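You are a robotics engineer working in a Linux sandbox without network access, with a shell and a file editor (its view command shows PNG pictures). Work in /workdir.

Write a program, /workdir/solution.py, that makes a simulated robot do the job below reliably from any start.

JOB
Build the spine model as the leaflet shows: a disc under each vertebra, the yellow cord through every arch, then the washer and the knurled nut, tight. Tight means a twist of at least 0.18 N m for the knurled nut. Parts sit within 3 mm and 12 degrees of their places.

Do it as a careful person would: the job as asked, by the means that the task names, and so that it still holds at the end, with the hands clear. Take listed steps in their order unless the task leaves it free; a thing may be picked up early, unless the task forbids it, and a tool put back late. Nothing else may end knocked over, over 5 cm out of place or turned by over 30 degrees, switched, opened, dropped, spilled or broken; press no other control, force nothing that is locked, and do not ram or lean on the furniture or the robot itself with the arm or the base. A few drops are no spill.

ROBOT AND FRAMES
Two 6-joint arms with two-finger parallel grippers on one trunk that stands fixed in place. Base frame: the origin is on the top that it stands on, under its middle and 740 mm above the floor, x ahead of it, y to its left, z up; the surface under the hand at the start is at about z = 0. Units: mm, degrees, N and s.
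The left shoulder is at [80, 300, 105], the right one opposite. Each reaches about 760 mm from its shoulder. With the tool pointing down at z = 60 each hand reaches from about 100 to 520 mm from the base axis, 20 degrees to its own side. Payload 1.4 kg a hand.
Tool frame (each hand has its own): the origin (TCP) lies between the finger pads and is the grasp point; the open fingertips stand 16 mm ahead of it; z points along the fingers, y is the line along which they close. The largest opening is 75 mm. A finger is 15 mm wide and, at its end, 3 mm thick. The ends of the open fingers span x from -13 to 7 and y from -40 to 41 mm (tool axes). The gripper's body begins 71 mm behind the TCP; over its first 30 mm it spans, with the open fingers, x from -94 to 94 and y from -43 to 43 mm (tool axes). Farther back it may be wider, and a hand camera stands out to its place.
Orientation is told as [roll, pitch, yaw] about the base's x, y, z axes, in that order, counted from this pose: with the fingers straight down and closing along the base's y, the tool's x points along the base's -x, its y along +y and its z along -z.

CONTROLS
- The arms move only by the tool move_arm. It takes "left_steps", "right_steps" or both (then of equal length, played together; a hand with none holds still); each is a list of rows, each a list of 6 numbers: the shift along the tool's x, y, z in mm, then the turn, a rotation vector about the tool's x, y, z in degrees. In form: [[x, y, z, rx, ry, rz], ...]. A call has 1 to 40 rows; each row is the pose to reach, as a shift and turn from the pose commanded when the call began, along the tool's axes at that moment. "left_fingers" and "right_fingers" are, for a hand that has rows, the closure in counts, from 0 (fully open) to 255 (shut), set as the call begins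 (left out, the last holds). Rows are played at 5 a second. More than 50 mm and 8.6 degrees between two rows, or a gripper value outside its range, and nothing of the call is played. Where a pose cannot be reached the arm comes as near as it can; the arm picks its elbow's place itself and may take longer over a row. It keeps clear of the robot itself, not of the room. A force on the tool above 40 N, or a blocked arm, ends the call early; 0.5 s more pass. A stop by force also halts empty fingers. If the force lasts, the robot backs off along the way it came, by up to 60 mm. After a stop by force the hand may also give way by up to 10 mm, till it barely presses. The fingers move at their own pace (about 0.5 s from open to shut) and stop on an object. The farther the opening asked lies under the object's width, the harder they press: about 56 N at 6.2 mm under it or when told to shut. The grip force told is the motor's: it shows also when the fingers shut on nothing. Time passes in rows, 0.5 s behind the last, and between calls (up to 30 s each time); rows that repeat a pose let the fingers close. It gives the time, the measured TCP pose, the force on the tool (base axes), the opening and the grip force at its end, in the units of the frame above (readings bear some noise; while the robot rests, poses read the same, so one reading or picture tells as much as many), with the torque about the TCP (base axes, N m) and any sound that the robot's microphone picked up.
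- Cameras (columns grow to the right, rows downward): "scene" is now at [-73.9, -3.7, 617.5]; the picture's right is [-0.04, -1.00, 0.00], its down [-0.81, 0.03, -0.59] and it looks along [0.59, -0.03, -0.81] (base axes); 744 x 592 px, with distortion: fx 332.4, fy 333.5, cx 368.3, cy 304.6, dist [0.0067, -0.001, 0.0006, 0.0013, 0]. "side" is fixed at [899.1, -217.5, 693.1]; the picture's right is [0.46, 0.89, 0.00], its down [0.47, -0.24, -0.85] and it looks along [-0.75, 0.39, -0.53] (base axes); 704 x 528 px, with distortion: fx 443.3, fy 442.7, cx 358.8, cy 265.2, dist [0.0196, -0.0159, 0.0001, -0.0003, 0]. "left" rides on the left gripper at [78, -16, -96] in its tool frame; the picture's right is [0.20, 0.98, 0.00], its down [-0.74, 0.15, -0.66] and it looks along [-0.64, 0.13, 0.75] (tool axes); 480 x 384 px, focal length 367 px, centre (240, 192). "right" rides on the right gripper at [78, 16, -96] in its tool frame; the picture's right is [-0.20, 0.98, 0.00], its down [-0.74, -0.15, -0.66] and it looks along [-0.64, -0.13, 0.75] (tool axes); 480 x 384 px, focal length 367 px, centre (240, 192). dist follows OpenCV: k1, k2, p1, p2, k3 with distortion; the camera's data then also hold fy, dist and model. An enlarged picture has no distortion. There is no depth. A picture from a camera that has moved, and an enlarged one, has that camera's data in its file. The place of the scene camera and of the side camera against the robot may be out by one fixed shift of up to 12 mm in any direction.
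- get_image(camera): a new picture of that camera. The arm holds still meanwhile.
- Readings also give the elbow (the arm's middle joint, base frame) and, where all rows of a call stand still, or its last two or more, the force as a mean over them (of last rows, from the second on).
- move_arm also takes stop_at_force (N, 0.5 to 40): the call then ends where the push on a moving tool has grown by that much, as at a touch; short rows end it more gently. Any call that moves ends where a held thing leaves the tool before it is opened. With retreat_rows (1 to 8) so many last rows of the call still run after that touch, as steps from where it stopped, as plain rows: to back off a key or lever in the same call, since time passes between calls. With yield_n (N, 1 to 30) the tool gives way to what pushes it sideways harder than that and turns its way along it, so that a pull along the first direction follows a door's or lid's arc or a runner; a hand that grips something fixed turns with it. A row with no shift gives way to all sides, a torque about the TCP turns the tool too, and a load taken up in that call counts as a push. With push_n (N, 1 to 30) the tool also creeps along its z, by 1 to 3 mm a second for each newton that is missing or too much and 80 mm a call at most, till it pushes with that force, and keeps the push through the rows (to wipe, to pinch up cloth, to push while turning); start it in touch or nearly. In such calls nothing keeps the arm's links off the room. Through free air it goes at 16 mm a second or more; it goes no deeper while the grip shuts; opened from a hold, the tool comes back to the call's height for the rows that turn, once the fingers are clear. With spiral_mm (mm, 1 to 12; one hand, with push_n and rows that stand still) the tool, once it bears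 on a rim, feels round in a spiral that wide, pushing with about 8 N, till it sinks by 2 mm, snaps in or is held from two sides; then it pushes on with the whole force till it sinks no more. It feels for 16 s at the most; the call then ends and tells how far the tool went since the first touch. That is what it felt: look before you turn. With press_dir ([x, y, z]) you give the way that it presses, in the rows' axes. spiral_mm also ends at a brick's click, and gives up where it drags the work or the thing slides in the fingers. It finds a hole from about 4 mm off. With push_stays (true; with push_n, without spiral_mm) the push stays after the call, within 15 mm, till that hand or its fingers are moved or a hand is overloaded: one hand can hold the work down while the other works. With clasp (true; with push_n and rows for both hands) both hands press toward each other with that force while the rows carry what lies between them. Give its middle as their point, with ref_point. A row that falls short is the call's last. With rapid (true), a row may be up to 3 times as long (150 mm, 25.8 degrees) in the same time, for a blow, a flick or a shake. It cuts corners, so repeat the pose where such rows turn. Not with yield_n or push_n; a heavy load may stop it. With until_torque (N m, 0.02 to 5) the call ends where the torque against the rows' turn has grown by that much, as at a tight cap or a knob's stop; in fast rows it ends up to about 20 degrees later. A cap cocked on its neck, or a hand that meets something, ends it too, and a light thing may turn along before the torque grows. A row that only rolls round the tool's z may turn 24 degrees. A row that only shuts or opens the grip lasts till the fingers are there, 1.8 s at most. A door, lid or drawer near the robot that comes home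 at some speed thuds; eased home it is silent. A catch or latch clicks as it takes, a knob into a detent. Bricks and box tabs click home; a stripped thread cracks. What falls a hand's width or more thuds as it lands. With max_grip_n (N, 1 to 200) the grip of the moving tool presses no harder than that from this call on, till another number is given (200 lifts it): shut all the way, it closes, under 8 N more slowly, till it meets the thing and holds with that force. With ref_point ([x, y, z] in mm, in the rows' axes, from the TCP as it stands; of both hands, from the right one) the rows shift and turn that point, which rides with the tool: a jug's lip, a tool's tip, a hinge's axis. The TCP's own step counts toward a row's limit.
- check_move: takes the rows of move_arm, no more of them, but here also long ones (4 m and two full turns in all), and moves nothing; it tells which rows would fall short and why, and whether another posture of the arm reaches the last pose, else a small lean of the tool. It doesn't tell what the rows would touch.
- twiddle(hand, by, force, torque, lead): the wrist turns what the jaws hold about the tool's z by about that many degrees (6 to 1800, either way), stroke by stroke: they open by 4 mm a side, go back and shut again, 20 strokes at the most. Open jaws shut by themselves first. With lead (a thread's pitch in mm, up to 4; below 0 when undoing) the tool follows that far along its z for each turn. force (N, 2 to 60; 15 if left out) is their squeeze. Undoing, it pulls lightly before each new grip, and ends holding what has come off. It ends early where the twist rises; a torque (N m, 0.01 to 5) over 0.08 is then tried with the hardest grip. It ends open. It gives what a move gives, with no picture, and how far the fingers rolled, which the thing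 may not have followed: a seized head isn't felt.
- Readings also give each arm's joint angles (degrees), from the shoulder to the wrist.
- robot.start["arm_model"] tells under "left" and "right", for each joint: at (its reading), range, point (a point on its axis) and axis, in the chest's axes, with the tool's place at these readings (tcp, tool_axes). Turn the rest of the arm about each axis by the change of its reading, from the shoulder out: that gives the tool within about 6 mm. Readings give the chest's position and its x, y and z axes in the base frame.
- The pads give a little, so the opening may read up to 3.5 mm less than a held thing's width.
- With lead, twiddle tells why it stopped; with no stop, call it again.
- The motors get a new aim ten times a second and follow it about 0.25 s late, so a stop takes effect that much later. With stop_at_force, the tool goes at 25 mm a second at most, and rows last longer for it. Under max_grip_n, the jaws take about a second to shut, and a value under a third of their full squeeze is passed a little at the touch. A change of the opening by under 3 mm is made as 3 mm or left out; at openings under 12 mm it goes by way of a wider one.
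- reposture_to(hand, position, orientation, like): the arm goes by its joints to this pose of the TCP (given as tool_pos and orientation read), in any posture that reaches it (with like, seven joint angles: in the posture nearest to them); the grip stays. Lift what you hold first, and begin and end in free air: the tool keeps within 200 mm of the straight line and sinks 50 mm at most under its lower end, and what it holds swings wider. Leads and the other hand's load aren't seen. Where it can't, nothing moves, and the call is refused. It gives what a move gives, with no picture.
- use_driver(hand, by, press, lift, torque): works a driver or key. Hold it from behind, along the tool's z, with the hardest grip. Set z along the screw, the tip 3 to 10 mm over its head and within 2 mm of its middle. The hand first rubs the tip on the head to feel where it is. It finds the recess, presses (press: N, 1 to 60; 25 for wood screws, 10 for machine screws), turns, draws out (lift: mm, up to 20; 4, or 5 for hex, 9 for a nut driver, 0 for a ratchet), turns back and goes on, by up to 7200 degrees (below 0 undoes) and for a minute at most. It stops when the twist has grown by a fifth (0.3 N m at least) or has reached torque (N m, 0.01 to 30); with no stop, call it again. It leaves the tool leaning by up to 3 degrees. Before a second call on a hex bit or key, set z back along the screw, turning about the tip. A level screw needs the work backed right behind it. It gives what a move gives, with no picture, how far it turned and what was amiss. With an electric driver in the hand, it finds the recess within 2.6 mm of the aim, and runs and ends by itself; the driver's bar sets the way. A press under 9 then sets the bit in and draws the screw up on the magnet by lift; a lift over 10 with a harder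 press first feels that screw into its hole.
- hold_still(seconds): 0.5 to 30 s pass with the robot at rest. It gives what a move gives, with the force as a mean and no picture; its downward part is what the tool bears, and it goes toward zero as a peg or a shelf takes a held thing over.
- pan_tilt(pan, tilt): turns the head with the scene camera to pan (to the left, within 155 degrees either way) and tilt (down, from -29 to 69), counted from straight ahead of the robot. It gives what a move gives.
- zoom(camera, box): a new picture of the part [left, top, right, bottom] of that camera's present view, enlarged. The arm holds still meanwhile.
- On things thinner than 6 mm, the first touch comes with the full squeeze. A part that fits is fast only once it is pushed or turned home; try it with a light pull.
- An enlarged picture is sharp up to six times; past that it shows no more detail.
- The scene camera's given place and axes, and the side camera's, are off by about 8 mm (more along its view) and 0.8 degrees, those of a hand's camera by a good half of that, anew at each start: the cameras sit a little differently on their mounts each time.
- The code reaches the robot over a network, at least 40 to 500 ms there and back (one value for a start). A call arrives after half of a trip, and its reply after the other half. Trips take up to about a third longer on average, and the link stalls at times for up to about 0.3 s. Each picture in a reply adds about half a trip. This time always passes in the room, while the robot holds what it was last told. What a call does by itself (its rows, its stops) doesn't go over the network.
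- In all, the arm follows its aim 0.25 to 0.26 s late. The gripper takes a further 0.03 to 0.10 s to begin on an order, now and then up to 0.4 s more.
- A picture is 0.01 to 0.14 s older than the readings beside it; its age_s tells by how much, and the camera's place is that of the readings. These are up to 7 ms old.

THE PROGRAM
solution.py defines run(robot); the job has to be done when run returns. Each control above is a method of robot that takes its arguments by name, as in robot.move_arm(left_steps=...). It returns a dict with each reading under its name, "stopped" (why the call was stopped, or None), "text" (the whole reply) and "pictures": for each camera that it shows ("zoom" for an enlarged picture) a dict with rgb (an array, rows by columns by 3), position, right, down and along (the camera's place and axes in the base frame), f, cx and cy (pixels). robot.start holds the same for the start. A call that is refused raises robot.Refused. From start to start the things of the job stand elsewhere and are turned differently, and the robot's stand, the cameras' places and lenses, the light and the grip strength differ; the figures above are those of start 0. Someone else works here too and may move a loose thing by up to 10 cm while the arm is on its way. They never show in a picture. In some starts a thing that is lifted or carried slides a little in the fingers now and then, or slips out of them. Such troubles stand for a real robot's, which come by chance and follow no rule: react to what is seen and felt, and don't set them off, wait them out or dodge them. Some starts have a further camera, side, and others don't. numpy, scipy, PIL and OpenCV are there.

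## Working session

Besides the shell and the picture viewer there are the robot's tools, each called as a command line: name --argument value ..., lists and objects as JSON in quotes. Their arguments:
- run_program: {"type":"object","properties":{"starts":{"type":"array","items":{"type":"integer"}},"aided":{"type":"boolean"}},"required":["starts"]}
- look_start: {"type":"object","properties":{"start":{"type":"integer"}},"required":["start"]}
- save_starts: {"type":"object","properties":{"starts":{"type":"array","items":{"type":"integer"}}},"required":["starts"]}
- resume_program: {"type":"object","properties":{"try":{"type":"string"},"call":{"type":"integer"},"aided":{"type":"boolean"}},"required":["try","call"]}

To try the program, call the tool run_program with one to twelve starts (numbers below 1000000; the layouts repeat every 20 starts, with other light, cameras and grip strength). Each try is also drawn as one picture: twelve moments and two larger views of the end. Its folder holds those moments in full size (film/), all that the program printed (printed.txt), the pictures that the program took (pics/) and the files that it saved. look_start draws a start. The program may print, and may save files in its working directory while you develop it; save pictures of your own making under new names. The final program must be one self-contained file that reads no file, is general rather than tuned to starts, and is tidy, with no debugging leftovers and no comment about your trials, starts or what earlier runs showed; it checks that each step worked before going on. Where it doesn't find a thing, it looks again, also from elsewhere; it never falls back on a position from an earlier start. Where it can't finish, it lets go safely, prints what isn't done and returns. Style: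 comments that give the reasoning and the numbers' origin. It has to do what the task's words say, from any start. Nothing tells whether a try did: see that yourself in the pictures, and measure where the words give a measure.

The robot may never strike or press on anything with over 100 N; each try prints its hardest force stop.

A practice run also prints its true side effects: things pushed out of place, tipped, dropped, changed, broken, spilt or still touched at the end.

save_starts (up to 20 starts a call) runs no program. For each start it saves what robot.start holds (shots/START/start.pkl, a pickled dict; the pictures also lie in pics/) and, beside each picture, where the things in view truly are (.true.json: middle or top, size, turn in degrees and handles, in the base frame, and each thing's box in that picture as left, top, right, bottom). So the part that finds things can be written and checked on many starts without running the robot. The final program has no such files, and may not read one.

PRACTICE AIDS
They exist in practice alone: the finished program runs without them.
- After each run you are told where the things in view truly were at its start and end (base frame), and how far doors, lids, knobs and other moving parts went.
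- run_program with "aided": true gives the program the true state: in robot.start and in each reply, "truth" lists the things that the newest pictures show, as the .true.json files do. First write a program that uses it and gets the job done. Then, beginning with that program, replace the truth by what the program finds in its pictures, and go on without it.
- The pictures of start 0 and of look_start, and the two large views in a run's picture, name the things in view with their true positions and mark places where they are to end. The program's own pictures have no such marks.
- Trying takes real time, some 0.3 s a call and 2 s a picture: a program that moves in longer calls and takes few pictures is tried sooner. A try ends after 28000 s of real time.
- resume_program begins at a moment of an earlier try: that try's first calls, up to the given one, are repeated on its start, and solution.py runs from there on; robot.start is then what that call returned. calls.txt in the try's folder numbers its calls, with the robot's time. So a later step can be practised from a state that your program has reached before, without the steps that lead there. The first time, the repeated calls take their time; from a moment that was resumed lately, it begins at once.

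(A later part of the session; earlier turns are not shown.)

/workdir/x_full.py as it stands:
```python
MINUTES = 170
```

```bash
cd /workdir && cat src/92_nut.py && cat harness.py && python3 build.py dev x_full.py
```

```text
# ----------------------------------------------------------------- the nut

# The arms cannot stand a hand upright over the rod, so a leaning hand swings round it;
# this lean leaves the joints the longest swing.
TURNING_TILT = 71.0
TURNING_WIDTH = 46.0
TIGHT = 0.18
NUT_TRAVEL = NUT_RESTS - SEAT - sum(kind.height for kind in ORDER[:-1])
STEADYING = 12.0        # so much on its base keeps the stand from turning up to twice TIGHT


class Finisher(Builder):
    """Runs the nut down and tightens it."""

    turned, twist = 0.0, 0.0        # degrees that the nut has been turned, and the most twist in the last stroke
    first_height = None             # where it was seen before any turn

    def at_nut(self, arm, azimuths):
        """Postures, and their room, with the fingers' lower edges on the nut's knurled rim."""
        rim = self.stack[-1].place + 6 * UP
        return arm.ik(np.array([hand_pose(rim, TURNING_TILT, azimuth) @ rigid((-FINGER_EDGE, 0, -6))
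                                for azimuth in azimuths]))

    def swing(self, arm, but=()):
        """The azimuths of the longest free stroke, clockwise."""
        azimuths = bearing(self.stand[:3, 3] - arm.points[0]) + np.arange(80, -81, -4)
        postures, room = self.at_nut(arm, azimuths)
        gaps = clearance(arm, postures, self.things(arm, [ROD, CORD, *self.stack[-3:], *but]), TURNING_WIDTH)
        runs, count = ndimage.label((room > 6) & (gaps > 6))
        return max((azimuths[runs == run + 1] for run in range(count)), key=len, default=azimuths[:0])

    def steadying_pose(self, arm):
        """Where this hand can bear on the base and be least in the way of the other's strokes."""
        other = self.other(arm)
        base = self.stand @ rigid((BASE_BEHIND, 0, BASE_TOP))
        spots = [apply(base @ rigid(turn=yaw * UP), [BASE_HALF - 16, across, 0])
                 for yaw in (0, 90, 180, 270) for across in (-35, -12, 12, 35)]
        poses = np.array([rigid(spot) @ grip_pose(tilt, bearing(spot - arm.points[0]) + swing, 0)
                          for spot in spots for tilt in (48, 38) for swing in (-45, -30, -15, 0, 15, 30, 45)])
        postures, room = arm.ik(poses)
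        gaps = clearance(arm, postures, self.things(arm, [PEDESTAL, other]), 14)
        # Lifted by 12 mm, the fingertips' own gap to the base no longer hides that to the pedestal.
        gaps = np.minimum(gaps, clearance(arm, postures, [(PEDESTAL, moved(self.stand, -12 * UP))], 14))
        room = np.minimum(room, arm.ik(np.array([drawn_back(pose, STAND_OFF) for pose in poses]))[1])
        # To press, the hand is aimed some 80 mm into the table, and the robot's guard goes by that aim.
        allowed = clearance(arm, arm.pressing(postures, STEADYING), [], 14, floor=-999) > 0
        usable = (room > 7) & (gaps > 7) & allowed
        if not usable.any():
            raise Trouble('no hand can steady the stand')
        strokes = self.at_nut(other, self.swing(other, [arm])[::2])[0]
        free = [np.clip(arms_apart(other, strokes, arm, posture), 0, 12).sum() for posture in postures[usable]]
        # After a setback it takes one of the next best.
        return poses[usable][np.argsort(-(free + gaps[usable]))[2 * self.setbacks % usable.sum()]]

    def steady(self, arm):
        """Hold the stand down; by its own weight alone it would turn along with the nut."""
        goal = self.steadying_pose(arm)
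        arm.open_to(14)
        self.go(arm, arm.ik(drawn_back(goal, STAND_OFF))[0])
        arm.slide(moved(goal, 28 * UP))
        arm.slide(moved(goal, 11 * UP))
        before = self.felt(arm, 'force')
        arm.slide(moved(goal, -4 * UP), 20, trim=False)
        touching = arm.line(moved(goal, (arm.pose[2, 3] - goal[2, 3]) * UP))[-1:]
        arm.follow(np.vstack([touching, arm.pressing(touching, STEADYING)]), 25, trim=False)
        log('steady', arm.name, goal[:3, 3], goal[:3, 2], arm.pose[:3, 3] - goal[:3, 3], before, arm.reading('force'))
        if self.felt(arm, 'force') - before < STEADYING / 3:
            raise Trouble('the hand does not bear on the base')

    def felt(self, arm, what):
        """The upright part of the force or torque; under a hard grip single readings chatter."""
        return np.mean([self.link.call('hold_still', seconds=0.5)[f'{arm.name}_{what}'][2] for _ in range(4)])

    def swing_to(self, arm, azimuth, speed=200, **options):
        now = azimuth + wrap(heading(arm.fk(arm.aim)) - azimuth)
        arm.follow(self.at_nut(arm, np.linspace(now, azimuth, 25))[0], speed, **options)

    def sight_nut(self, arm, azimuths):
        """Where the nut is, as this hand's camera sees it from the middle and the ends of its swing."""
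        nut, places = self.stack[-1], []
        for azimuth in (azimuths[-1], azimuths.mean(), azimuths[0]):
            self.swing_to(arm, azimuth)
            seen = self.sight_stacked(self.eyes[arm].look(nut.place, 30), nut, (4, 8))
            show('nut', seen)
            log('nut', azimuth, seen.score, seen.part.place - nut.place, seen.part.place)
            places += [seen.part.place] * int(seen.score > 0.4)
        if not places:
            raise Trouble('the nut is not to be seen on the rod')
        return np.r_[np.mean(places, axis=0)[:2], np.median(places, axis=0)[2]]

    def tighten(self, arm, azimuths, wanted, friction):
        """A stroke in ever smaller steps, until the twist is as wanted; gives the most that was felt."""
        azimuth, twists = azimuths[0], [0.0]
        while azimuth > azimuths[-1] and np.mean(twists[-2:]) <= wanted:
            # A seated nut's twist grows by 0.0055 N m a degree; a step makes up a third of what is missing.
            step = np.clip((wanted - max(self.twist, *twists[-2:])) / 0.0055 / 3, 5, 16)
            azimuth = max(azimuth - step, azimuths[-1])
            self.swing_to(arm, azimuth, 150, trim=False)
            twist = arm.reading('torque')[2] - friction
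            twists.append(self.felt(arm, 'torque') - friction if max(twist, twists[-1]) > 0.07 else twist)
        log('tighten', friction, np.array(twists), arm.width, arm.reading('grasp_force'))
        return np.convolve(twists, [0.5, 0.5]).max()

    @staticmethod
    def grip_nut(arm, squeeze):
        arm.fingers(255, 2, max_grip_n=squeeze)
        if abs(arm.width - 2 * NUT.radius + 1.5) > 4:
            raise Trouble('the fingers did not close on the nut')

    def stroke(self, arm, azimuths, wanted):
        """Take the nut anew and turn it on."""
        to_go = NUT_TRAVEL / PITCH * 360 - self.turned
        self.swing_to(arm, azimuths[0])
        if to_go > 0:
            # While the nut should run freely the grip is light, so that it slips if the nut seats early.
            self.grip_nut(arm, 12)
            self.swing_to(arm, azimuths[-1], trim=False)
        else:
            # Coming clockwise with open fingers shows what the joints' friction adds to the reading.
            azimuths = azimuths[2:]
            self.swing_to(arm, azimuths[0])
            friction = self.felt(arm, 'torque')
            self.grip_nut(arm, 200)
            self.twist = self.tighten(arm, azimuths, wanted, friction)
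        turn = wrap(azimuths[0] - heading(arm.pose))
        log('stroke', to_go, turn, arm.width, self.twist)
        arm.open_to(TURNING_WIDTH)
        self.turned += turn
        self.stack[-1].pose = moved(self.stack[-1].pose, -np.clip(to_go, 0, turn) / 360 * PITCH * UP)

    def turn_nut(self, arm):
        nut, azimuths = self.stack[-1], self.swing(arm)
        log('swing', arm.name, azimuths[:1], azimuths[-1:])
        if len(azimuths) < 10:
            raise Trouble('there is no room to turn the nut')
        middle = arm.fk(self.at_nut(arm, [azimuths.mean()])[0][0])
        arm.open_to(TURNING_WIDTH)
        arm.follow(find_way(arm, arm.ik(drawn_back(middle, 40))[0], self.things(arm)))
        arm.slide(middle)
        nut.pose = moved(nut.pose, self.sight_nut(arm, azimuths) - nut.place)
        self.first_height = self.first_height or nut.place[2]
        # The twist is read to about 0.05 N m, so the aim is well above what is asked; a weak grip settles for less.
        wanted, most = 1.7 * TIGHT, max(self.turned, NUT_TRAVEL / PITCH * 360) + 900
        self.twist = 0.0
        while self.twist <= wanted:
            if self.turned > most:
                raise Trouble('the nut does not get tight')
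            self.stroke(arm, azimuths, wanted)
            if self.twist > TIGHT * 2 / 3:
                wanted = max(wanted - 0.025, 1.15 * TIGHT)
        if self.first_height - self.sight_nut(arm, azimuths)[2] < NUT_TRAVEL / 2:
            raise Trouble('the nut binds above the washer')

    def come_away(self, arm):
        """Draw back the turning hand, which has room for that in the middle of its swing, and then the other."""
        with suppress(Trouble):
            arm.open_to(TURNING_WIDTH)
            if self.off_axis(arm) < 25:
                self.swing_to(arm, bearing(self.stand[:3, 3] - arm.points[0]))
        for hand in (arm, self.other(arm)):
            with suppress(Trouble):
                if self.off_axis(hand) < 90:
                    hand.slide(drawn_back(moved(hand.pose, 10 * UP), 30), trim=False)

    def screw_down(self):
        """One hand steadies the stand while the other turns the nut."""
        arm = max(self.arms, key=lambda arm: len(self.swing(arm, [self.other(arm)])))
        try:
            self.steady(self.other(arm))
            checkpoint(self)
            self.turn_nut(arm)
        finally:
            self.come_away(arm)

# ---- dev harness
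import pickle as _pickle, time as _time, traceback as _tb
np.set_printoptions(precision=2, suppress=True, linewidth=220)
_out = open('out.txt', 'w')
_state = {'n': _RESUME[0] if _RESUME else 0, 'clock': 0}
def log(*a):
    _out.write('[%d %.0fs] ' % (_state['n'], _state['clock']) + ' '.join('%.2f' % b if isinstance(b, (float, np.floating)) else str(b) for b in a) + '\n'); _out.flush()
_T0 = _time.time()
class _Stop(BaseException): pass
class _Proxy:
    def __init__(s, robot):
        s.robot = robot; s.start = robot.start; s.Refused = robot.Refused
        s.file = open('replay.pkl', 'wb'); s.keep('start', {'first': _state['n']}, robot.start)
    def keep(s, name, kw, r):
        r = dict(r); r['wall'] = _time.time() - _T0
        r['pictures'] = {k: {**p, 'rgb': cv2.imencode('.jpg', p['rgb'], [cv2.IMWRITE_JPEG_QUALITY, 97, cv2.IMWRITE_JPEG_SAMPLING_FACTOR, cv2.IMWRITE_JPEG_SAMPLING_FACTOR_444])[1]} for k, p in (r.get('pictures') or {}).items()}
        _pickle.dump((name, kw, r), s.file); s.file.flush()
    def __getattr__(s, name):
        def f(**kw):
            if _time.time() - _T0 > 60 * globals().get('MINUTES', 40): raise _Stop('real time is up')
            try: r = getattr(s.robot, name)(**kw)
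            except s.robot.Refused as e:
                s.keep(name, kw, {'refused': str(e)}); raise
            _state['n'] += 1; _state['clock'] = r.get('clock', _state['clock']); s.keep(name, kw, r); return r
        return f
def checkpoint(job):
    with open('states.pkl', 'ab') as f: _pickle.dump((_state['n'], _freeze(job)), f)
    log('checkpoint')
_run = run
def run(robot):
    t = _time.process_time()
    try:
        if _RESUME:
            import base64
            resume(_thaw(base64.b64decode(_RESUME[1]), _Proxy(robot)))
        else: _run(_Proxy(robot))
    except Exception: log(_tb.format_exc()); print('CRASH')
    except _Stop as e: log('STOP', e); print('STOP', e)
    log('cpu', _time.process_time() - t, 'wall', _time.time() - _T0)
2299 lines
```

run_program --starts '[120,121,122,123,125,126,128,131,132,135,138,139]'

```text
start 120: the program ran to its end; ended at 1216 s after 631 calls; force stops 0; side effects: none; picture: runs/045_start120/film.png
truly, at the start (base frame, mm): spine stand middle [293.0, 81.0, 129.0], turned -85.0 degrees; spinal disc middle [226.0, 195.0, 14.0], turned -85.0 degrees; purple vertebra middle [418.0, -161.0, 22.0], turned 91.0 degrees; spinal disc middle [321.0, 309.0, 14.0], turned -85.0 degrees; blue vertebra middle [357.0, 207.0, 22.0], turned -95.0 degrees; spinal disc middle [529.0, 340.0, 4.0], turned -108.0 degrees; green vertebra middle [256.0, -63.0, 22.0], turned -80.0 degrees; spinal disc middle [223.0, -161.0, 14.0], turned -85.0 degrees; orange vertebra middle [225.0, 284.0, 22.0], turned -93.0 degrees; spinal disc middle [316.0, -186.0, 14.0], turned -105.0 degrees; red vertebra middle [364.0, -38.0, 22.0], turned -91.0 degrees; thick washer middle [445.0, 237.0, 12.0], turned 64.0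 degrees; knurled nut middle [425.0, 100.0, 18.0], turned -105.0 degrees; muscle stimulator middle [318.0, -301.0, 59.0], turned 4.0 degrees; green lead middle [453.0, -380.0, 13.0]; electrotherapy board middle [453.0, -383.0, 5.0], turned 4.0 degrees
truly, at the end (base frame, mm): spine stand middle [289.0, 77.0, 129.0], turned -92.0 degrees; spinal disc middle [277.0, 78.0, 76.0], turned -136.0 degrees; purple vertebra middle [302.0, 75.0, 91.0], turned -95.0 degrees; spinal disc middle [276.0, 77.0, 138.0], turned -112.0 degrees; blue vertebra middle [302.0, 76.0, 122.0], turned -93.0 degrees; spinal disc middle [276.0, 78.0, 200.0], turned -121.0 degrees; green vertebra middle [302.0, 76.0, 153.0], turned -92.0 degrees; spinal disc middle [276.0, 77.0, 107.0], turned -49.0 degrees; orange vertebra middle [302.0, 76.0, 184.0], turned -92.0 degrees; spinal disc middle [276.0, 78.0, 169.0], turned -37.0 degrees; red vertebra middle [303.0, 76.0, 215.0], turned -93.0 degrees; thick washer middle [277.0, 77.0, 229.0], turned -4.0 degrees; knurled nut middle [277.0, 77.0, 238.0], turned 177.0 degrees; red plug middle [230.0, -488.0, 17.0], turned 94.0 degrees; black plug middle [228.0, -457.0, 17.0], turned 98.0 degrees; blue plug middle [232.0, -518.0, 17.0], turned 96.0 degrees
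Done: all parts are on the rod, and the nut took a twist of 0.32 N m.

start 121: the program ran to its end; ended at 1234 s after 589 calls; force stops 0; side effects: none; picture: runs/045_start121/film.png
truly, at the start (base frame, mm): spine stand middle [349.0, -18.0, 129.0], turned -85.0 degrees; spinal disc middle [281.0, 96.0, 14.0], turned -85.0 degrees; purple vertebra middle [477.0, -218.0, 22.0], turned -75.0 degrees; spinal disc middle [376.0, 210.0, 14.0], turned -85.0 degrees; blue vertebra middle [412.0, 108.0, 22.0], turned -95.0 degrees; spinal disc middle [452.0, 207.0, 14.0], turned -85.0 degrees; green vertebra middle [273.0, -156.0, 22.0], turned 176.0 degrees; spinal disc middle [289.0, -289.0, 14.0], turned 172.0 degrees; orange vertebra middle [248.0, 187.0, 22.0], turned 20.0 degrees; spinal disc middle [368.0, -249.0, 14.0], turned -85.0 degrees; red vertebra middle [420.0, -137.0, 22.0], turned -91.0 degrees; thick washer middle [475.0, 69.0, 12.0], turned -85.0 degrees; knurled nut middle [502.0, -103.0, 18.0], turned -77.0 degrees; muscle stimulator middle [375.0, -382.0, 59.0], turned 5.0 degrees; blue shorts middle [517.0, 439.0, 33.0], its own corners (two of the hem, then the upper outer ends) [[568.0, 435.0, 1.0], [551.0, 553.0, 1.0], [442.0, 556.0, 5.0], [430.0, 405.0, 3.0]], the middle of its top edge [491.0, 515.0, 1.0], 19% lying open; green lead middle [513.0, -458.0, 13.0]
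truly, at the end (base frame, mm): spine stand middle [346.0, -21.0, 129.0], turned -88.0 degrees; spinal disc middle [334.0, -21.0, 107.0], turned -77.0 degrees; purple vertebra middle [360.0, -21.0, 91.0], turned -91.0 degrees; spinal disc middle [334.0, -20.0, 138.0], turned -109.0 degrees; blue vertebra middle [360.0, -22.0, 122.0], turned -93.0 degrees; spinal disc middle [334.0, -21.0, 169.0], turned -107.0 degrees; green vertebra middle [360.0, -20.0, 153.0], turned -88.0 degrees; spinal disc middle [334.0, -20.0, 200.0], turned -109.0 degrees; orange vertebra middle [361.0, -20.0, 184.0], turned -89.0 degrees; spinal disc middle [335.0, -20.0, 76.0], turned -90.0 degrees; red vertebra middle [360.0, -20.0, 215.0], turned -89.0 degrees; thick washer middle [334.0, -21.0, 229.0], turned -138.0 degrees; knurled nut middle [334.0, -21.0, 238.0], turned -133.0 degrees; green plug middle [285.0, -479.0, 17.0], turned 96.0 degrees; yellow plug middle [288.0, -510.0, 17.0], turned 96.0 degrees; black plug middle [291.0, -541.0, 17.0], turned 99.0 degrees
Done: all parts are on the rod, and the nut took a twist of 0.34 N m.

start 122: the program ran to its end; ended at 1026 s after 555 calls; force stops 0; side effects: none; picture: runs/045_start122/film.png
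truly, at the start (base frame, mm): spine stand middle [315.0, 14.0, 129.0], turned -88.0 degrees; spinal disc middle [253.0, 131.0, 14.0], turned -88.0 degrees; purple vertebra middle [433.0, -192.0, 22.0], turned -78.0 degrees; spinal disc middle [353.0, 241.0, 14.0], turned -88.0 degrees; blue vertebra middle [384.0, 137.0, 22.0], turned -98.0 degrees; spinal disc middle [469.0, 290.0, 13.0], turned 131.0 degrees; green vertebra middle [270.0, -128.0, 22.0], turned -83.0 degrees; spinal disc middle [233.0, -225.0, 14.0], turned -88.0 degrees; orange vertebra middle [267.0, 243.0, 22.0], turned 178.0 degrees; spinal disc middle [293.0, -222.0, 14.0], turned 1.0 degrees; red vertebra middle [380.0, -108.0, 22.0], turned -94.0 degrees; thick washer middle [467.0, 180.0, 12.0], turned -17.0 degrees; knurled nut middle [482.0, -32.0, 18.0], turned -76.0 degrees; muscle stimulator middle [324.0, -351.0, 59.0], turned 2.0 degrees; electrotherapy board middle [457.0, -436.0, 5.0], turned 2.0 degrees; suction unit middle [583.0, -340.0, 59.0], turned 2.0 degrees
truly, at the end (base frame, mm): spine stand middle [315.0, 14.0, 129.0], turned -88.0 degrees; spinal disc middle [302.0, 14.0, 107.0], turned -52.0 degrees; purple vertebra middle [329.0, 16.0, 91.0], turned -87.0 degrees; spinal disc middle [304.0, 14.0, 138.0], turned -106.0 degrees; blue vertebra middle [329.0, 17.0, 122.0], turned -83.0 degrees; spinal disc middle [303.0, 13.0, 200.0], turned 46.0 degrees; green vertebra middle [330.0, 15.0, 153.0], turned -87.0 degrees; spinal disc middle [304.0, 14.0, 76.0], turned -38.0 degrees; orange vertebra middle [330.0, 15.0, 184.0], turned -87.0 degrees; spinal disc middle [303.0, 13.0, 169.0], turned 56.0 degrees; red vertebra middle [329.0, 14.0, 215.0], turned -88.0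 degrees; thick washer middle [303.0, 13.0, 229.0], turned -97.0 degrees; knurled nut middle [303.0, 14.0, 238.0], turned -136.0 degrees; black plug middle [231.0, -505.0, 17.0], turned 96.0 degrees; red plug middle [233.0, -536.0, 17.0], turned 93.0 degrees; blue plug middle [234.0, -567.0, 17.0], turned 95.0 degrees
Done: all parts are on the rod, and the nut took a twist of 0.34 N m.

start 123: the program ran to its end; ended at 1074 s after 572 calls; force stops 0; side effects: none; picture: runs/045_start123/film.png
truly, at the start (base frame, mm): spine stand middle [294.0, 6.0, 129.0], turned -82.0 degrees; spinal disc middle [267.0, 107.0, 14.0], turned 101.0 degrees; purple vertebra middle [431.0, -187.0, 22.0], turned -72.0 degrees; spinal disc middle [311.0, 236.0, 14.0], turned -82.0 degrees; blue vertebra middle [351.0, 136.0, 22.0], turned -92.0 degrees; spinal disc middle [434.0, 169.0, 14.0], turned 12.0 degrees; green vertebra middle [263.0, -139.0, 22.0], turned -77.0 degrees; spinal disc middle [235.0, -239.0, 14.0], turned -82.0 degrees; orange vertebra middle [215.0, 206.0, 22.0], turned -90.0 degrees; spinal disc middle [324.0, -224.0, 14.0], turned -82.0 degrees; red vertebra middle [370.0, -109.0, 22.0], turned -88.0 degrees; thick washer middle [415.0, 99.0, 12.0], turned -82.0 degrees; knurled nut middle [435.0, -40.0, 18.0], turned -82.0 degrees; muscle stimulator middle [330.0, -374.0, 59.0], turned 6.0 degrees; blue shorts middle [455.0, 449.0, 33.0], its own corners (two of the hem, then the upper outer ends) [[507.0, 446.0, 1.0], [487.0, 564.0, 1.0], [378.0, 565.0, 5.0], [369.0, 414.0, 3.0]], the middle of its top edge [429.0, 525.0, 1.0], 19% lying open; green lead middle [468.0, -447.0, 13.0]
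truly, at the end (base frame, mm): spine stand middle [294.0, 6.0, 129.0], turned -83.0 degrees; spinal disc middle [283.0, 4.0, 169.0], turned 169.0 degrees; purple vertebra middle [308.0, 8.0, 91.0], turned -82.0 degrees; spinal disc middle [283.0, 5.0, 107.0], turned -79.0 degrees; blue vertebra middle [308.0, 6.0, 122.0], turned -87.0 degrees; spinal disc middle [282.0, 5.0, 200.0], turned -1.0 degrees; green vertebra middle [308.0, 8.0, 153.0], turned -82.0 degrees; spinal disc middle [282.0, 5.0, 76.0], turned -29.0 degrees; orange vertebra middle [309.0, 7.0, 184.0], turned -84.0 degrees; spinal disc middle [282.0, 4.0, 138.0], turned -56.0 degrees; red vertebra middle [309.0, 7.0, 215.0], turned -84.0 degrees; thick washer middle [282.0, 4.0, 229.0], turned -145.0 degrees; knurled nut middle [282.0, 5.0, 238.0], turned -146.0 degrees; green plug middle [241.0, -473.0, 17.0], turned 97.0 degrees; yellow plug middle [245.0, -504.0, 17.0], turned 97.0 degrees; black plug middle [248.0, -534.0, 17.0], turned 100.0 degrees
Setback: the red vertebra is not where it was.
Done: all parts are on the rod, and the nut took a twist of 0.31 N m.

start 125: the program ran to its end; ended at 1189 s after 619 calls; force stops 0; side effects: none; picture: runs/045_start125/film.png
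truly, at the start (base frame, mm): spine stand middle [279.0, 3.0, 129.0], turned -90.0 degrees; spinal disc middle [222.0, 123.0, 14.0], turned -90.0 degrees; purple vertebra middle [398.0, -231.0, 22.0], turned 80.0 degrees; spinal disc middle [327.0, 228.0, 14.0], turned -90.0 degrees; blue vertebra middle [353.0, 124.0, 22.0], turned -100.0 degrees; spinal disc middle [396.0, 254.0, 14.0], turned -44.0 degrees; green vertebra middle [229.0, -136.0, 22.0], turned -85.0 degrees; spinal disc middle [210.0, -238.0, 14.0], turned -106.0 degrees; orange vertebra middle [228.0, 212.0, 22.0], turned -98.0 degrees; spinal disc middle [277.0, -229.0, 14.0], turned -90.0 degrees; red vertebra middle [339.0, -121.0, 22.0], turned -96.0 degrees; thick washer middle [412.0, 78.0, 12.0], turned -90.0 degrees; knurled nut middle [439.0, -109.0, 18.0], turned -96.0 degrees; muscle stimulator middle [289.0, -390.0, 59.0], turned 1.0 degrees; blue shorts middle [491.0, 418.0, 33.0], its own corners (two of the hem, then the upper outer ends) [[542.0, 410.0, 1.0], [534.0, 530.0, 1.0], [425.0, 541.0, 5.0], [402.0, 391.0, 3.0]], the middle of its top edge [472.0, 496.0, 1.0], 19% lying open; suction unit middle [549.0, -386.0, 59.0], turned 1.0 degrees
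truly, at the end (base frame, mm): spine stand middle [279.0, 3.0, 129.0], turned -90.0 degrees; spinal disc middle [267.0, 3.0, 200.0], turned -63.0 degrees; purple vertebra middle [294.0, 6.0, 91.0], turned -85.0 degrees; spinal disc middle [267.0, 4.0, 138.0], turned -112.0 degrees; blue vertebra middle [294.0, 3.0, 122.0], turned -91.0 degrees; spinal disc middle [268.0, 4.0, 169.0], turned -64.0 degrees; green vertebra middle [294.0, 3.0, 153.0], turned -91.0 degrees; spinal disc middle [268.0, 3.0, 76.0], turned -30.0 degrees; orange vertebra middle [294.0, 4.0, 184.0], turned -90.0 degrees; spinal disc middle [268.0, 4.0, 107.0], turned -31.0 degrees; red vertebra middle [293.0, 3.0, 215.0], turned -90.0 degrees; thick washer middle [267.0, 3.0, 229.0], turned -150.0 degrees; knurled nut middle [267.0, 4.0, 238.0], turned -145.0 degrees; green plug middle [192.0, -480.0, 17.0], turned 91.0 degrees; yellow plug middle [192.0, -511.0, 17.0], turned 91.0 degrees; black plug middle [193.0, -542.0, 17.0], turned 95.0 degrees
Setback: the fingers did not close on the disc.
Done: all parts are on the rod, and the nut took a twist of 0.33 N m.

start 126: the program ran to its end; ended at 1248 s after 596 calls; force stops 0; side effects: none; picture: runs/045_start126/film.png
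truly, at the start (base frame, mm): spine stand middle [345.0, 2.0, 129.0], turned -89.0 degrees; spinal disc middle [312.0, 121.0, 14.0], turned 40.0 degrees; purple vertebra middle [459.0, -205.0, 22.0], turned -79.0 degrees; spinal disc middle [391.0, 268.0, 14.0], turned 24.0 degrees; blue vertebra middle [416.0, 125.0, 22.0], turned -99.0 degrees; spinal disc middle [545.0, 266.0, 4.0], turned 7.0 degrees; green vertebra middle [298.0, -138.0, 22.0], turned -84.0 degrees; spinal disc middle [269.0, -229.0, 14.0], turned -90.0 degrees; orange vertebra middle [290.0, 210.0, 22.0], turned -97.0 degrees; spinal disc middle [344.0, -265.0, 14.0], turned -61.0 degrees; red vertebra middle [407.0, -121.0, 22.0], turned -95.0 degrees; thick washer middle [472.0, 203.0, 12.0], turned -80.0 degrees; knurled nut middle [513.0, -110.0, 18.0], turned 23.0 degrees; muscle stimulator middle [360.0, -366.0, 59.0], turned 2.0 degrees; green lead middle [492.0, -451.0, 13.0]; electrotherapy board middle [493.0, -453.0, 5.0], turned 2.0 degrees
truly, at the end (base frame, mm): spine stand middle [346.0, 2.0, 129.0], turned -89.0 degrees; spinal disc middle [334.0, 2.0, 107.0], turned 42.0 degrees; purple vertebra middle [361.0, 0.0, 91.0], turned -93.0 degrees; spinal disc middle [334.0, 2.0, 138.0], turned -10.0 degrees; blue vertebra middle [360.0, 4.0, 122.0], turned -84.0 degrees; spinal disc middle [334.0, 2.0, 200.0], turned -45.0 degrees; green vertebra middle [360.0, 2.0, 153.0], turned -90.0 degrees; spinal disc middle [335.0, 2.0, 76.0], turned -38.0 degrees; orange vertebra middle [360.0, 2.0, 184.0], turned -89.0 degrees; spinal disc middle [334.0, 2.0, 169.0], turned 37.0 degrees; red vertebra middle [360.0, 1.0, 215.0], turned -91.0 degrees; thick washer middle [334.0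, 2.0, 229.0], turned -137.0 degrees; knurled nut middle [334.0, 2.0, 238.0], turned -47.0 degrees; yellow plug middle [265.0, -488.0, 17.0], turned 92.0 degrees; black plug middle [265.0, -519.0, 17.0], turned 95.0 degrees; green plug middle [264.0, -457.0, 17.0], turned 92.0 degrees
Setback: the right arm stopped: right hand out of reach, approached as far as the arm can.
Done: all parts are on the rod, and the nut took a twist of 0.34 N m.

start 128: the program ran to its end; ended at 1248 s after 585 calls; force stops 0; side effects: none; picture: runs/045_start128/film.png
truly, at the start (base frame, mm): spine stand middle [348.0, 6.0, 129.0], turned -87.0 degrees; spinal disc middle [262.0, 105.0, 14.0], turned -2.0 degrees; purple vertebra middle [469.0, -198.0, 22.0], turned -77.0 degrees; spinal disc middle [386.0, 247.0, 14.0], turned 90.0 degrees; blue vertebra middle [415.0, 131.0, 22.0], turned -97.0 degrees; spinal disc middle [458.0, 244.0, 14.0], turned 170.0 degrees; green vertebra middle [305.0, -136.0, 22.0], turned -82.0 degrees; spinal disc middle [269.0, -234.0, 14.0], turned -87.0 degrees; orange vertebra middle [283.0, 221.0, 22.0], turned 25.0 degrees; spinal disc middle [359.0, -226.0, 14.0], turned -87.0 degrees; red vertebra middle [414.0, -115.0, 22.0], turned -93.0 degrees; thick washer middle [495.0, 158.0, 12.0], turned -22.0 degrees; knurled nut middle [484.0, 44.0, 18.0], turned 128.0 degrees; muscle stimulator middle [356.0, -352.0, 59.0], turned 2.0 degrees; electrotherapy board middle [488.0, -438.0, 5.0], turned 2.0 degrees; yellow lead middle [489.0, -467.0, 13.0]
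truly, at the end (base frame, mm): spine stand middle [348.0, 7.0, 129.0], turned -87.0 degrees; spinal disc middle [336.0, 6.0, 107.0], turned 30.0 degrees; purple vertebra middle [362.0, 6.0, 91.0], turned -90.0 degrees; spinal disc middle [336.0, 6.0, 169.0], turned 72.0 degrees; blue vertebra middle [362.0, 7.0, 122.0], turned -88.0 degrees; spinal disc middle [336.0, 5.0, 200.0], turned 141.0 degrees; green vertebra middle [362.0, 7.0, 153.0], turned -88.0 degrees; spinal disc middle [336.0, 5.0, 76.0], turned -35.0 degrees; orange vertebra middle [362.0, 7.0, 184.0], turned -87.0 degrees; spinal disc middle [336.0, 7.0, 138.0], turned -58.0 degrees; red vertebra middle [362.0, 6.0, 215.0], turned -89.0 degrees; thick washer middle [336.0, 6.0, 229.0], turned -79.0 degrees; knurled nut middle [336.0, 6.0, 238.0], turned 64.0 degrees; yellow plug middle [261.0, -474.0, 17.0], turned 92.0 degrees; black plug middle [262.0, -505.0, 17.0], turned 95.0 degrees; green plug middle [260.0, -443.0, 17.0], turned 92.0 degrees
Setback: the right arm stopped: right hand out of reach, approached as far as the arm can.
Done: all parts are on the rod, and the nut took a twist of 0.36 N m.

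start 131: the program ran to its end; ended at 1085 s after 595 calls; force stops 0; side effects: none; picture: runs/045_start131/film.png
truly, at the start (base frame, mm): spine stand middle [284.0, -9.0, 129.0], turned -86.0 degrees; spinal disc middle [219.0, 107.0, 14.0], turned -86.0 degrees; purple vertebra middle [406.0, -211.0, 22.0], turned -76.0 degrees; spinal disc middle [317.0, 219.0, 14.0], turned -86.0 degrees; blue vertebra middle [350.0, 116.0, 22.0], turned -96.0 degrees; spinal disc middle [414.0, 278.0, 11.0], turned 154.0 degrees; green vertebra middle [216.0, -154.0, 22.0], turned 88.0 degrees; spinal disc middle [207.0, -249.0, 14.0], turned -86.0 degrees; orange vertebra middle [198.0, 201.0, 22.0], turned -31.0 degrees; spinal disc middle [313.0, -213.0, 14.0], turned -175.0 degrees; red vertebra middle [351.0, -129.0, 22.0], turned -92.0 degrees; thick washer middle [411.0, 75.0, 12.0], turned -86.0 degrees; knurled nut middle [447.0, -84.0, 18.0], turned 109.0 degrees; muscle stimulator middle [300.0, -373.0, 59.0], turned 4.0 degrees; suction unit middle [560.0, -356.0, 59.0], turned 4.0 degrees; blue shorts middle [463.0, 444.0, 33.0], its own corners (two of the hem, then the upper outer ends) [[515.0, 439.0, 1.0], [500.0, 557.0, 1.0], [391.0, 563.0, 5.0], [376.0, 412.0, 3.0]], the middle of its top edge [440.0, 521.0, 1.0], 19% lying open
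truly, at the end (base frame, mm): spine stand middle [284.0, -8.0, 129.0], turned -87.0 degrees; spinal disc middle [272.0, -8.0, 76.0], turned -105.0 degrees; purple vertebra middle [298.0, -10.0, 91.0], turned -93.0 degrees; spinal disc middle [272.0, -9.0, 107.0], turned -106.0 degrees; blue vertebra middle [298.0, -7.0, 122.0], turned -86.0 degrees; spinal disc middle [271.0, -9.0, 169.0], turned 54.0 degrees; green vertebra middle [298.0, -8.0, 153.0], turned -86.0 degrees; spinal disc middle [272.0, -9.0, 200.0], turned 9.0 degrees; orange vertebra middle [298.0, -8.0, 184.0], turned -89.0 degrees; spinal disc middle [271.0, -9.0, 138.0], turned -79.0 degrees; red vertebra middle [298.0, -8.0, 215.0], turned -87.0 degrees; thick washer middle [271.0, -9.0, 229.0], turned -134.0 degrees; knurled nut middle [272.0, -9.0, 238.0], turned 50.0 degrees; green plug middle [208.0, -468.0, 17.0], turned 94.0 degrees; yellow plug middle [210.0, -499.0, 17.0], turned 94.0 degrees; black plug middle [212.0, -529.0, 17.0], turned 98.0 degrees
Done: all parts are on the rod, and the nut took a twist of 0.31 N m.

start 132: the program ran to its end; ended at 1139 s after 583 calls; force stops 0; side effects: none; picture: runs/045_start132/film.png
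truly, at the start (base frame, mm): spine stand middle [338.0, 45.0, 129.0], turned -84.0 degrees; spinal disc middle [254.0, 154.0, 14.0], turned 58.0 degrees; purple vertebra middle [468.0, -153.0, 22.0], turned -74.0 degrees; spinal disc middle [362.0, 273.0, 14.0], turned -84.0 degrees; blue vertebra middle [399.0, 172.0, 22.0], turned -94.0 degrees; spinal disc middle [484.0, 339.0, 9.0], turned -48.0 degrees; green vertebra middle [302.0, -100.0, 22.0], turned -79.0 degrees; spinal disc middle [271.0, -199.0, 14.0], turned -84.0 degrees; orange vertebra middle [265.0, 246.0, 22.0], turned -92.0 degrees; spinal disc middle [360.0, -186.0, 14.0], turned -84.0 degrees; red vertebra middle [410.0, -73.0, 22.0], turned -90.0 degrees; thick washer middle [462.0, 133.0, 12.0], turned -84.0 degrees; knurled nut middle [483.0, 84.0, 18.0], turned 162.0 degrees; muscle stimulator middle [369.0, -319.0, 59.0], turned 6.0 degrees; green lead middle [507.0, -393.0, 13.0]; electrotherapy board middle [508.0, -395.0, 5.0], turned 6.0 degrees
truly, at the end (base frame, mm): spine stand middle [332.0, 39.0, 129.0], turned -91.0 degrees; spinal disc middle [320.0, 39.0, 76.0], turned 70.0 degrees; purple vertebra middle [346.0, 38.0, 91.0], turned -92.0 degrees; spinal disc middle [319.0, 39.0, 138.0], turned -114.0 degrees; blue vertebra middle [346.0, 38.0, 122.0], turned -92.0 degrees; spinal disc middle [319.0, 39.0, 200.0], turned -165.0 degrees; green vertebra middle [346.0, 37.0, 153.0], turned -94.0 degrees; spinal disc middle [319.0, 39.0, 107.0], turned -28.0 degrees; orange vertebra middle [346.0, 38.0, 184.0], turned -94.0 degrees; spinal disc middle [319.0, 39.0, 169.0], turned -58.0 degrees; red vertebra middle [346.0, 38.0, 215.0], turned -94.0 degrees; thick washer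 middle [319.0, 40.0, 229.0], turned -129.0 degrees; knurled nut middle [320.0, 39.0, 238.0], turned 64.0 degrees; black plug middle [286.0, -479.0, 17.0], turned 100.0 degrees; red plug middle [290.0, -510.0, 17.0], turned 97.0 degrees; yellow plug middle [283.0, -448.0, 17.0], turned 96.0 degrees
Done: all parts are on the rod, and the nut took a twist of 0.32 N m.

start 135: the program ran to its end; ended at 1232 s after 577 calls; force stops 0; side effects: none; picture: runs/045_start135/film.png
truly, at the start (base frame, mm): spine stand middle [323.0, -12.0, 129.0], turned -95.0 degrees; spinal disc middle [271.0, 126.0, 14.0], turned -127.0 degrees; purple vertebra middle [413.0, -232.0, 22.0], turned -85.0 degrees; spinal disc middle [399.0, 231.0, 14.0], turned 31.0 degrees; blue vertebra middle [373.0, 122.0, 22.0], turned 177.0 degrees; spinal disc middle [550.0, 206.0, 4.0], turned -179.0 degrees; green vertebra middle [260.0, -147.0, 22.0], turned -90.0 degrees; spinal disc middle [205.0, -261.0, 14.0], turned 122.0 degrees; orange vertebra middle [299.0, 257.0, 22.0], turned -19.0 degrees; spinal disc middle [281.0, -272.0, 14.0], turned 105.0 degrees; red vertebra middle [371.0, -142.0, 22.0], turned -101.0 degrees; thick washer middle [491.0, 84.0, 12.0], turned 38.0 degrees; knurled nut middle [453.0, -126.0, 18.0], turned 164.0 degrees; muscle stimulator middle [275.0, -391.0, 59.0], turned -6.0 degrees; suction unit middle [534.0, -420.0, 59.0], turned -6.0 degrees; blue shorts middle [579.0, 384.0, 33.0], its own corners (two of the hem, then the upper outer ends) [[629.0, 370.0, 1.0], [636.0, 489.0, 1.0], [530.0, 514.0, 5.0], [488.0, 369.0, 3.0]], the middle of its top edge [570.0, 464.0, 1.0], 19% lying open
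truly, at the end (base frame, mm): spine stand middle [323.0, -12.0, 129.0], turned -96.0 degrees; spinal disc middle [310.0, -10.0, 107.0], turned -126.0 degrees; purple vertebra middle [337.0, -14.0, 91.0], turned -98.0 degrees; spinal disc middle [312.0, -11.0, 138.0], turned -25.0 degrees; blue vertebra middle [337.0, -15.0, 122.0], turned -99.0 degrees; spinal disc middle [310.0, -10.0, 169.0], turned 143.0 degrees; green vertebra middle [337.0, -14.0, 153.0], turned -97.0 degrees; spinal disc middle [312.0, -11.0, 200.0], turned -171.0 degrees; orange vertebra middle [337.0, -14.0, 184.0], turned -97.0 degrees; spinal disc middle [311.0, -10.0, 76.0], turned 165.0 degrees; red vertebra middle [337.0, -14.0, 215.0], turned -97.0 degrees; thick washer middle [311.0, -11.0, 229.0], turned 1.0 degrees; knurled nut middle [311.0, -11.0, 238.0], turned 110.0 degrees; muscle stimulator middle [275.0, -391.0, 59.0], turned -6.0 degrees; green plug middle [167.0, -468.0, 17.0], turned 84.0 degrees; yellow plug middle [164.0, -499.0, 17.0], turned 84.0 degrees
Done: all parts are on the rod, and the nut took a twist of 0.34 N m.

start 138: the program ran to its end; ended at 1104 s after 585 calls; force stops 0; side effects: none; picture: runs/045_start138/film.png
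truly, at the start (base frame, mm): spine stand middle [360.0, 63.0, 129.0], turned -97.0 degrees; spinal disc middle [317.0, 188.0, 14.0], turned -97.0 degrees; purple vertebra middle [469.0, -185.0, 22.0], turned 172.0 degrees; spinal disc middle [434.0, 281.0, 14.0], turned -97.0 degrees; blue vertebra middle [448.0, 174.0, 22.0], turned -107.0 degrees; spinal disc middle [532.0, 289.0, 14.0], turned 36.0 degrees; green vertebra middle [294.0, -70.0, 22.0], turned -92.0 degrees; spinal disc middle [242.0, -160.0, 14.0], turned -97.0 degrees; orange vertebra middle [331.0, 292.0, 22.0], turned -104.0 degrees; spinal disc middle [313.0, -162.0, 14.0], turned 92.0 degrees; red vertebra middle [405.0, -68.0, 22.0], turned -103.0 degrees; thick washer middle [501.0, 122.0, 12.0], turned -97.0 degrees; knurled nut middle [487.0, 41.0, 18.0], turned 177.0 degrees; muscle stimulator middle [312.0, -299.0, 59.0], turned -7.0 degrees; electrotherapy board middle [430.0, -403.0, 5.0], turned -7.0 degrees; yellow lead middle [427.0, -433.0, 13.0]
truly, at the end (base frame, mm): spine stand middle [360.0, 63.0, 129.0], turned -97.0 degrees; spinal disc middle [349.0, 64.0, 107.0], turned -123.0 degrees; purple vertebra middle [374.0, 60.0, 91.0], turned -101.0 degrees; spinal disc middle [347.0, 65.0, 169.0], turned -161.0 degrees; blue vertebra middle [374.0, 61.0, 122.0], turned -98.0 degrees; spinal disc middle [348.0, 64.0, 200.0], turned -11.0 degrees; green vertebra middle [375.0, 61.0, 153.0], turned -98.0 degrees; spinal disc middle [348.0, 65.0, 76.0], turned -54.0 degrees; orange vertebra middle [374.0, 61.0, 184.0], turned -97.0 degrees; spinal disc middle [348.0, 64.0, 138.0], turned 164.0 degrees; red vertebra middle [374.0, 60.0, 215.0], turned -98.0 degrees; thick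 washer middle [347.0, 64.0, 229.0], turned -127.0 degrees; knurled nut middle [348.0, 64.0, 238.0], turned 0.0 degrees; red plug middle [193.0, -468.0, 17.0], turned 84.0 degrees; black plug middle [196.0, -437.0, 17.0], turned 87.0 degrees; yellow plug middle [200.0, -406.0, 17.0], turned 84.0 degrees
Done: all parts are on the rod, and the nut took a twist of 0.36 N m.

start 139: the program ran to its end; ended at 1276 s after 603 calls; force stops 0; side effects: none; picture: runs/045_start139/film.png
truly, at the start (base frame, mm): spine stand middle [317.0, -35.0, 129.0], turned -86.0 degrees; spinal disc middle [278.0, 83.0, 14.0], turned -84.0 degrees; purple vertebra middle [442.0, -237.0, 22.0], turned -76.0 degrees; spinal disc middle [348.0, 193.0, 14.0], turned -86.0 degrees; blue vertebra middle [382.0, 90.0, 22.0], turned -96.0 degrees; spinal disc middle [446.0, 212.0, 14.0], turned 3.0 degrees; green vertebra middle [277.0, -179.0, 22.0], turned -81.0 degrees; spinal disc middle [262.0, -280.0, 14.0], turned 150.0 degrees; orange vertebra middle [240.0, 211.0, 22.0], turned 102.0 degrees; spinal disc middle [332.0, -267.0, 14.0], turned -86.0 degrees; red vertebra middle [386.0, -155.0, 22.0], turned -92.0 degrees; thick washer middle [467.0, 124.0, 12.0], turned 2.0 degrees; knurled nut middle [479.0, -97.0, 18.0], turned -26.0 degrees; muscle stimulator middle [351.0, -411.0, 59.0], turned 3.0 degrees; blue shorts middle [522.0, 404.0, 33.0], its own corners (two of the hem, then the upper outer ends) [[573.0, 398.0, 1.0], [560.0, 517.0, 1.0], [451.0, 524.0, 5.0], [434.0, 373.0, 3.0]], the middle of its top edge [499.0, 481.0, 1.0], 19% lying open; green lead middle [486.0, -492.0, 13.0]
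truly, at the end (base frame, mm): spine stand middle [316.0, -35.0, 129.0], turned -87.0 degrees; spinal disc middle [303.0, -36.0, 138.0], turned -100.0 degrees; purple vertebra middle [330.0, -35.0, 91.0], turned -90.0 degrees; spinal disc middle [304.0, -37.0, 169.0], turned -72.0 degrees; blue vertebra middle [330.0, -35.0, 122.0], turned -88.0 degrees; spinal disc middle [303.0, -37.0, 200.0], turned -23.0 degrees; green vertebra middle [330.0, -34.0, 153.0], turned -87.0 degrees; spinal disc middle [304.0, -36.0, 76.0], turned -140.0 degrees; orange vertebra middle [330.0, -35.0, 184.0], turned -88.0 degrees; spinal disc middle [303.0, -36.0, 107.0], turned -64.0 degrees; red vertebra middle [330.0, -35.0, 215.0], turned -88.0 degrees; thick washer middle [303.0, -37.0, 229.0], turned -56.0 degrees; knurled nut middle [304.0, -36.0, 238.0], turned -97.0 degrees; green plug middle [257.0, -505.0, 17.0], turned 94.0 degrees; yellow plug middle [259.0, -536.0, 17.0], turned 94.0 degrees; black plug middle [261.0, -567.0, 17.0], turned 97.0 degrees
Done: all parts are on the rod, and the nut took a twist of 0.34 N m.
```

```bash
cd /workdir && ls runs/045_start126 && for s in 120 121 122 123 125 126 128 131 132 135 138 139; do echo "== $s"; grep -E "TROUBLE|UNSURE|GAVE|cpu" runs/045_start$s/out.txt; grep -E "tighten" runs/045_start$s/out.txt | tail -2; done; cat runs/045_start126/printed.txt | head -20
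```

```text
calls.txt
film
film.png
out.txt
pics
printed.txt
replay.pkl
shown.pkl
solution.py
states.pkl
== 120
[631 1216s] cpu 47.87 wall 6602.40
[618 1186s] tighten 0.01 [0.   0.13 0.27 0.26 0.19 0.24 0.32 0.23 0.2  0.3  0.19 0.   0.21 0.26 0.21 0.32 0.32] 25.10 56.30
== 121
[589 1234s] cpu 47.40 wall 6007.76
[576 1202s] tighten 0.04 [ 0.    0.13  0.01 -0.18  0.18  0.21  0.25  0.3   0.39] 25.20 51.90
== 122
[555 1026s] cpu 43.94 wall 5272.13
[542 998s] tighten 0.03 [ 0.    0.04 -0.14  0.15  0.15  0.2   0.35  0.33] 25.10 53.80
== 123
[336 559s] TROUBLE the red vertebra is not where it was
[572 1074s] cpu 45.15 wall 5421.73
[559 1044s] tighten 0.02 [0.   0.06 0.18 0.2  0.2  0.26 0.3  0.33] 27.00 51.90
== 125
[147 274s] TROUBLE the fingers did not close on the disc
[619 1189s] cpu 47.20 wall 6039.33
[606 1161s] tighten 0.01 [ 0.    0.21  0.22  0.3   0.26  0.19  0.18 -0.01 -0.1   0.36  0.31] 25.20 57.20
== 126
[237 460s] TROUBLE the right arm stopped: right hand out of reach, approached as far as the arm can
[595 1248s] cpu 47.21 wall 6206.32
[582 1216s] tighten 0.04 [0.   0.16 0.26 0.17 0.27 0.23 0.29 0.28 0.31 0.38] 27.00 59.00
== 128
[129 267s] TROUBLE the right arm stopped: right hand out of reach, approached as far as the arm can
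[585 1248s] cpu 48.62 wall 5915.33
[572 1216s] tighten 0.02 [ 0.    0.09 -0.19  0.14  0.22  0.35  0.37] 25.20 59.60
== 131
[595 1085s] cpu 47.36 wall 5522.69
[582 1057s] tighten 0.04 [ 0.    0.07 -0.2   0.17  0.19  0.26  0.26  0.32  0.3 ] 26.00 49.40
== 132
[583 1139s] cpu 44.56 wall 5884.83
[570 1110s] tighten 0.03 [0.   0.05 0.2  0.22 0.27 0.18 0.22 0.26 0.34 0.31] 25.10 57.10
== 135
[577 1232s] cpu 43.34 wall 6049.95
[564 1200s] tighten 0.02 [0.   0.16 0.17 0.24 0.26 0.27 0.24 0.25 0.28 0.25 0.36 0.33] 27.00 51.40
== 138
[585 1104s] cpu 45.66 wall 5788.42
[534 1024s] tighten 0.03 [ 0.    0.    0.    0.02 -0.01  0.02  0.02  0.06  0.07] 26.70 53.20
[572 1074s] tighten 0.02 [0.   0.2  0.17 0.25 0.26 0.33 0.39] 25.30 52.80
== 139
[603 1276s] cpu 47.94 wall 6406.86
[590 1244s] tighten 0.01 [ 0.   -0.12  0.1   0.07  0.22  0.24  0.22  0.17  0.21  0.34  0.35] 26.20 51.60
Setback: the right arm stopped: right hand out of reach, approached as far as the arm can.
Done: all parts are on the rod, and the nut took a twist of 0.34 N m.
```

```bash
cd /workdir && for s in 126 128 125; do echo "== $s"; grep -v " trim " runs/045_start$s/out.txt | grep -B9 -A7 -E "TROUBLE" | cut -c1-200; done
```

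```text
== 126
[228 438s] beside [-0.32  1.45  0.  ] [ 0.89 -2.59 -0.58] 5.89
[230 442s] seen left 0.26 [-1.81  4.83 -1.44] [-0.06  0.34  0.  ]
[231 442s] seen right 0.68 [-0.25 -0.45  0.48] [-0.62  0.03 -0.25]
[231 442s] beside [-0.15 -1.24  0.  ] [ 0.94 -0.32  0.22] 7.52
[231 442s] checkpoint
[232 445s] lower 229.00 [0.23 0.75 1.18] [0.9, 3.5, 2.8]
[233 447s] lower 213.00 [-0.32  0.68  9.92] [0.9, 1.6, 4.7]
[234 454s] lower 213.00 [0.14 0.99 2.5 ] [0.2, 2.1, 0.5]
[235 456s] lower 196.00 [0.35 0.25 1.84] [0.5, 2.5, 2.1]
[237 460s] TROUBLE the right arm stopped: right hand out of reach, approached as far as the arm can
[237 460s] checkpoint
[241 475s] checkpoint
[244 477s] seen left 0.41 [-1.08  0.13 -2.78] [-0.29  0.83 -0.  ]
[246 480s] seen left 0.39 [-0.17  0.01 -3.58] [-0.16  0.45 -0.  ]
[247 480s] seen right 0.62 [-0.58 -0.65 -0.61] [ 0.43 -0.02  0.17]
[247 480s] beside [1.04 2.25 0.  ] [-0.25 -1.   -0.14] 16.11
[249 483s] seen left 0.40 [ 0.69  1.66 -2.43] [ 0.38 -1.06  0.  ]
== 128
[120 240s] seen left 0.40 [-2.04  2.88 -2.08] [ 0.01 -0.05  0.  ]
[121 240s] seen right 0.78 [ 1.92 -0.28 -0.26] [-0.03  0.    0.19]
[121 240s] beside [0.98 2.03 0.  ] [-0.44  1.12  0.76] 3.38
[121 240s] checkpoint
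[122 243s] lower 229.00 [1.05 1.77 9.97] [-0.1, 2.3, 5.1]
[123 250s] lower 229.00 [0.84 0.28 0.95] [-0.1, 1.9, 1.1]
[124 252s] lower 213.00 [ 0.39 -0.18  9.13] [-1.1, 2.0, 3.7]
[125 259s] lower 213.00 [ 0.8  -0.6   1.44] [0.8, 1.8, 0.6]
[126 261s] lower 196.00 [ 0.44 -0.18  5.08] [-0.5, 3.2, 1.4]
[129 267s] TROUBLE the right arm stopped: right hand out of reach, approached as far as the arm can
[129 267s] checkpoint
[133 282s] checkpoint
[136 284s] seen left 0.46 [-3.27  5.1  -1.97] [ 0.56 -1.95  0.  ]
[138 287s] seen left 0.44 [-1.7  -0.19 -2.56] [-0.71  2.49 -0.  ]
[139 287s] seen right 0.76 [ 2.75 -0.47  0.25] [ 0.14 -0.02 -0.12]
[139 287s] beside [-0.76  3.04  0.  ] [-0.89  0.22 -0.02] 19.92
[141 290s] seen left 0.44 [-3.4   3.05 -2.02] [ 0.06 -0.2   0.  ]
== 125
[132 248s] lower 196.00 [-0.96  1.36  0.35] [0.5, -1.6, 1.2]
[133 251s] lower 136.00 [-0.74  0.61  0.96] [-0.8, -2.3, 0.1]
[137 256s] seated purple vertebra 0.39 [-0.77 -1.9   1.82] [0.   0.   4.25]
[137 256s] checkpoint
[137 256s] fetch disc left 3.70 [223.4  129.42  10.04] az -80.00 above 16.56
[140 261s] look disc 0.70 [223.06 127.18  12.19] [-0.34 -2.23  2.15] -0.08 0.00
[143 265s] arrived [-0.23  1.07  0.73]
[144 266s] before -1.10 -0.05 0.73 [223.06 127.18  12.19]
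[145 270s] gripped 0.00 41.00 0.10 [-0.55  0.56 -0.37]
[147 274s] TROUBLE the fingers did not close on the disc
[147 274s] checkpoint
[155 284s] base 0.58 [-0.26 -0.26 -0.  ] 0.50
[155 284s] found disc 0.91 [285.38 181.47  10.  ] 0.00 0.00
[155 284s] fetch disc right 3.57 [ 293.62 -223.42   10.  ] az -20.00 above 16.56
[158 292s] look disc 0.72 [ 292.77 -219.03   11.93] [-0.85  4.39  1.92] 0.43 0.00
[161 296s] arrived [ 1.8   1.07 -0.3 ]
[161 296s] before 1.34 1.61 -0.30 [ 292.77 -219.03   11.93]
```

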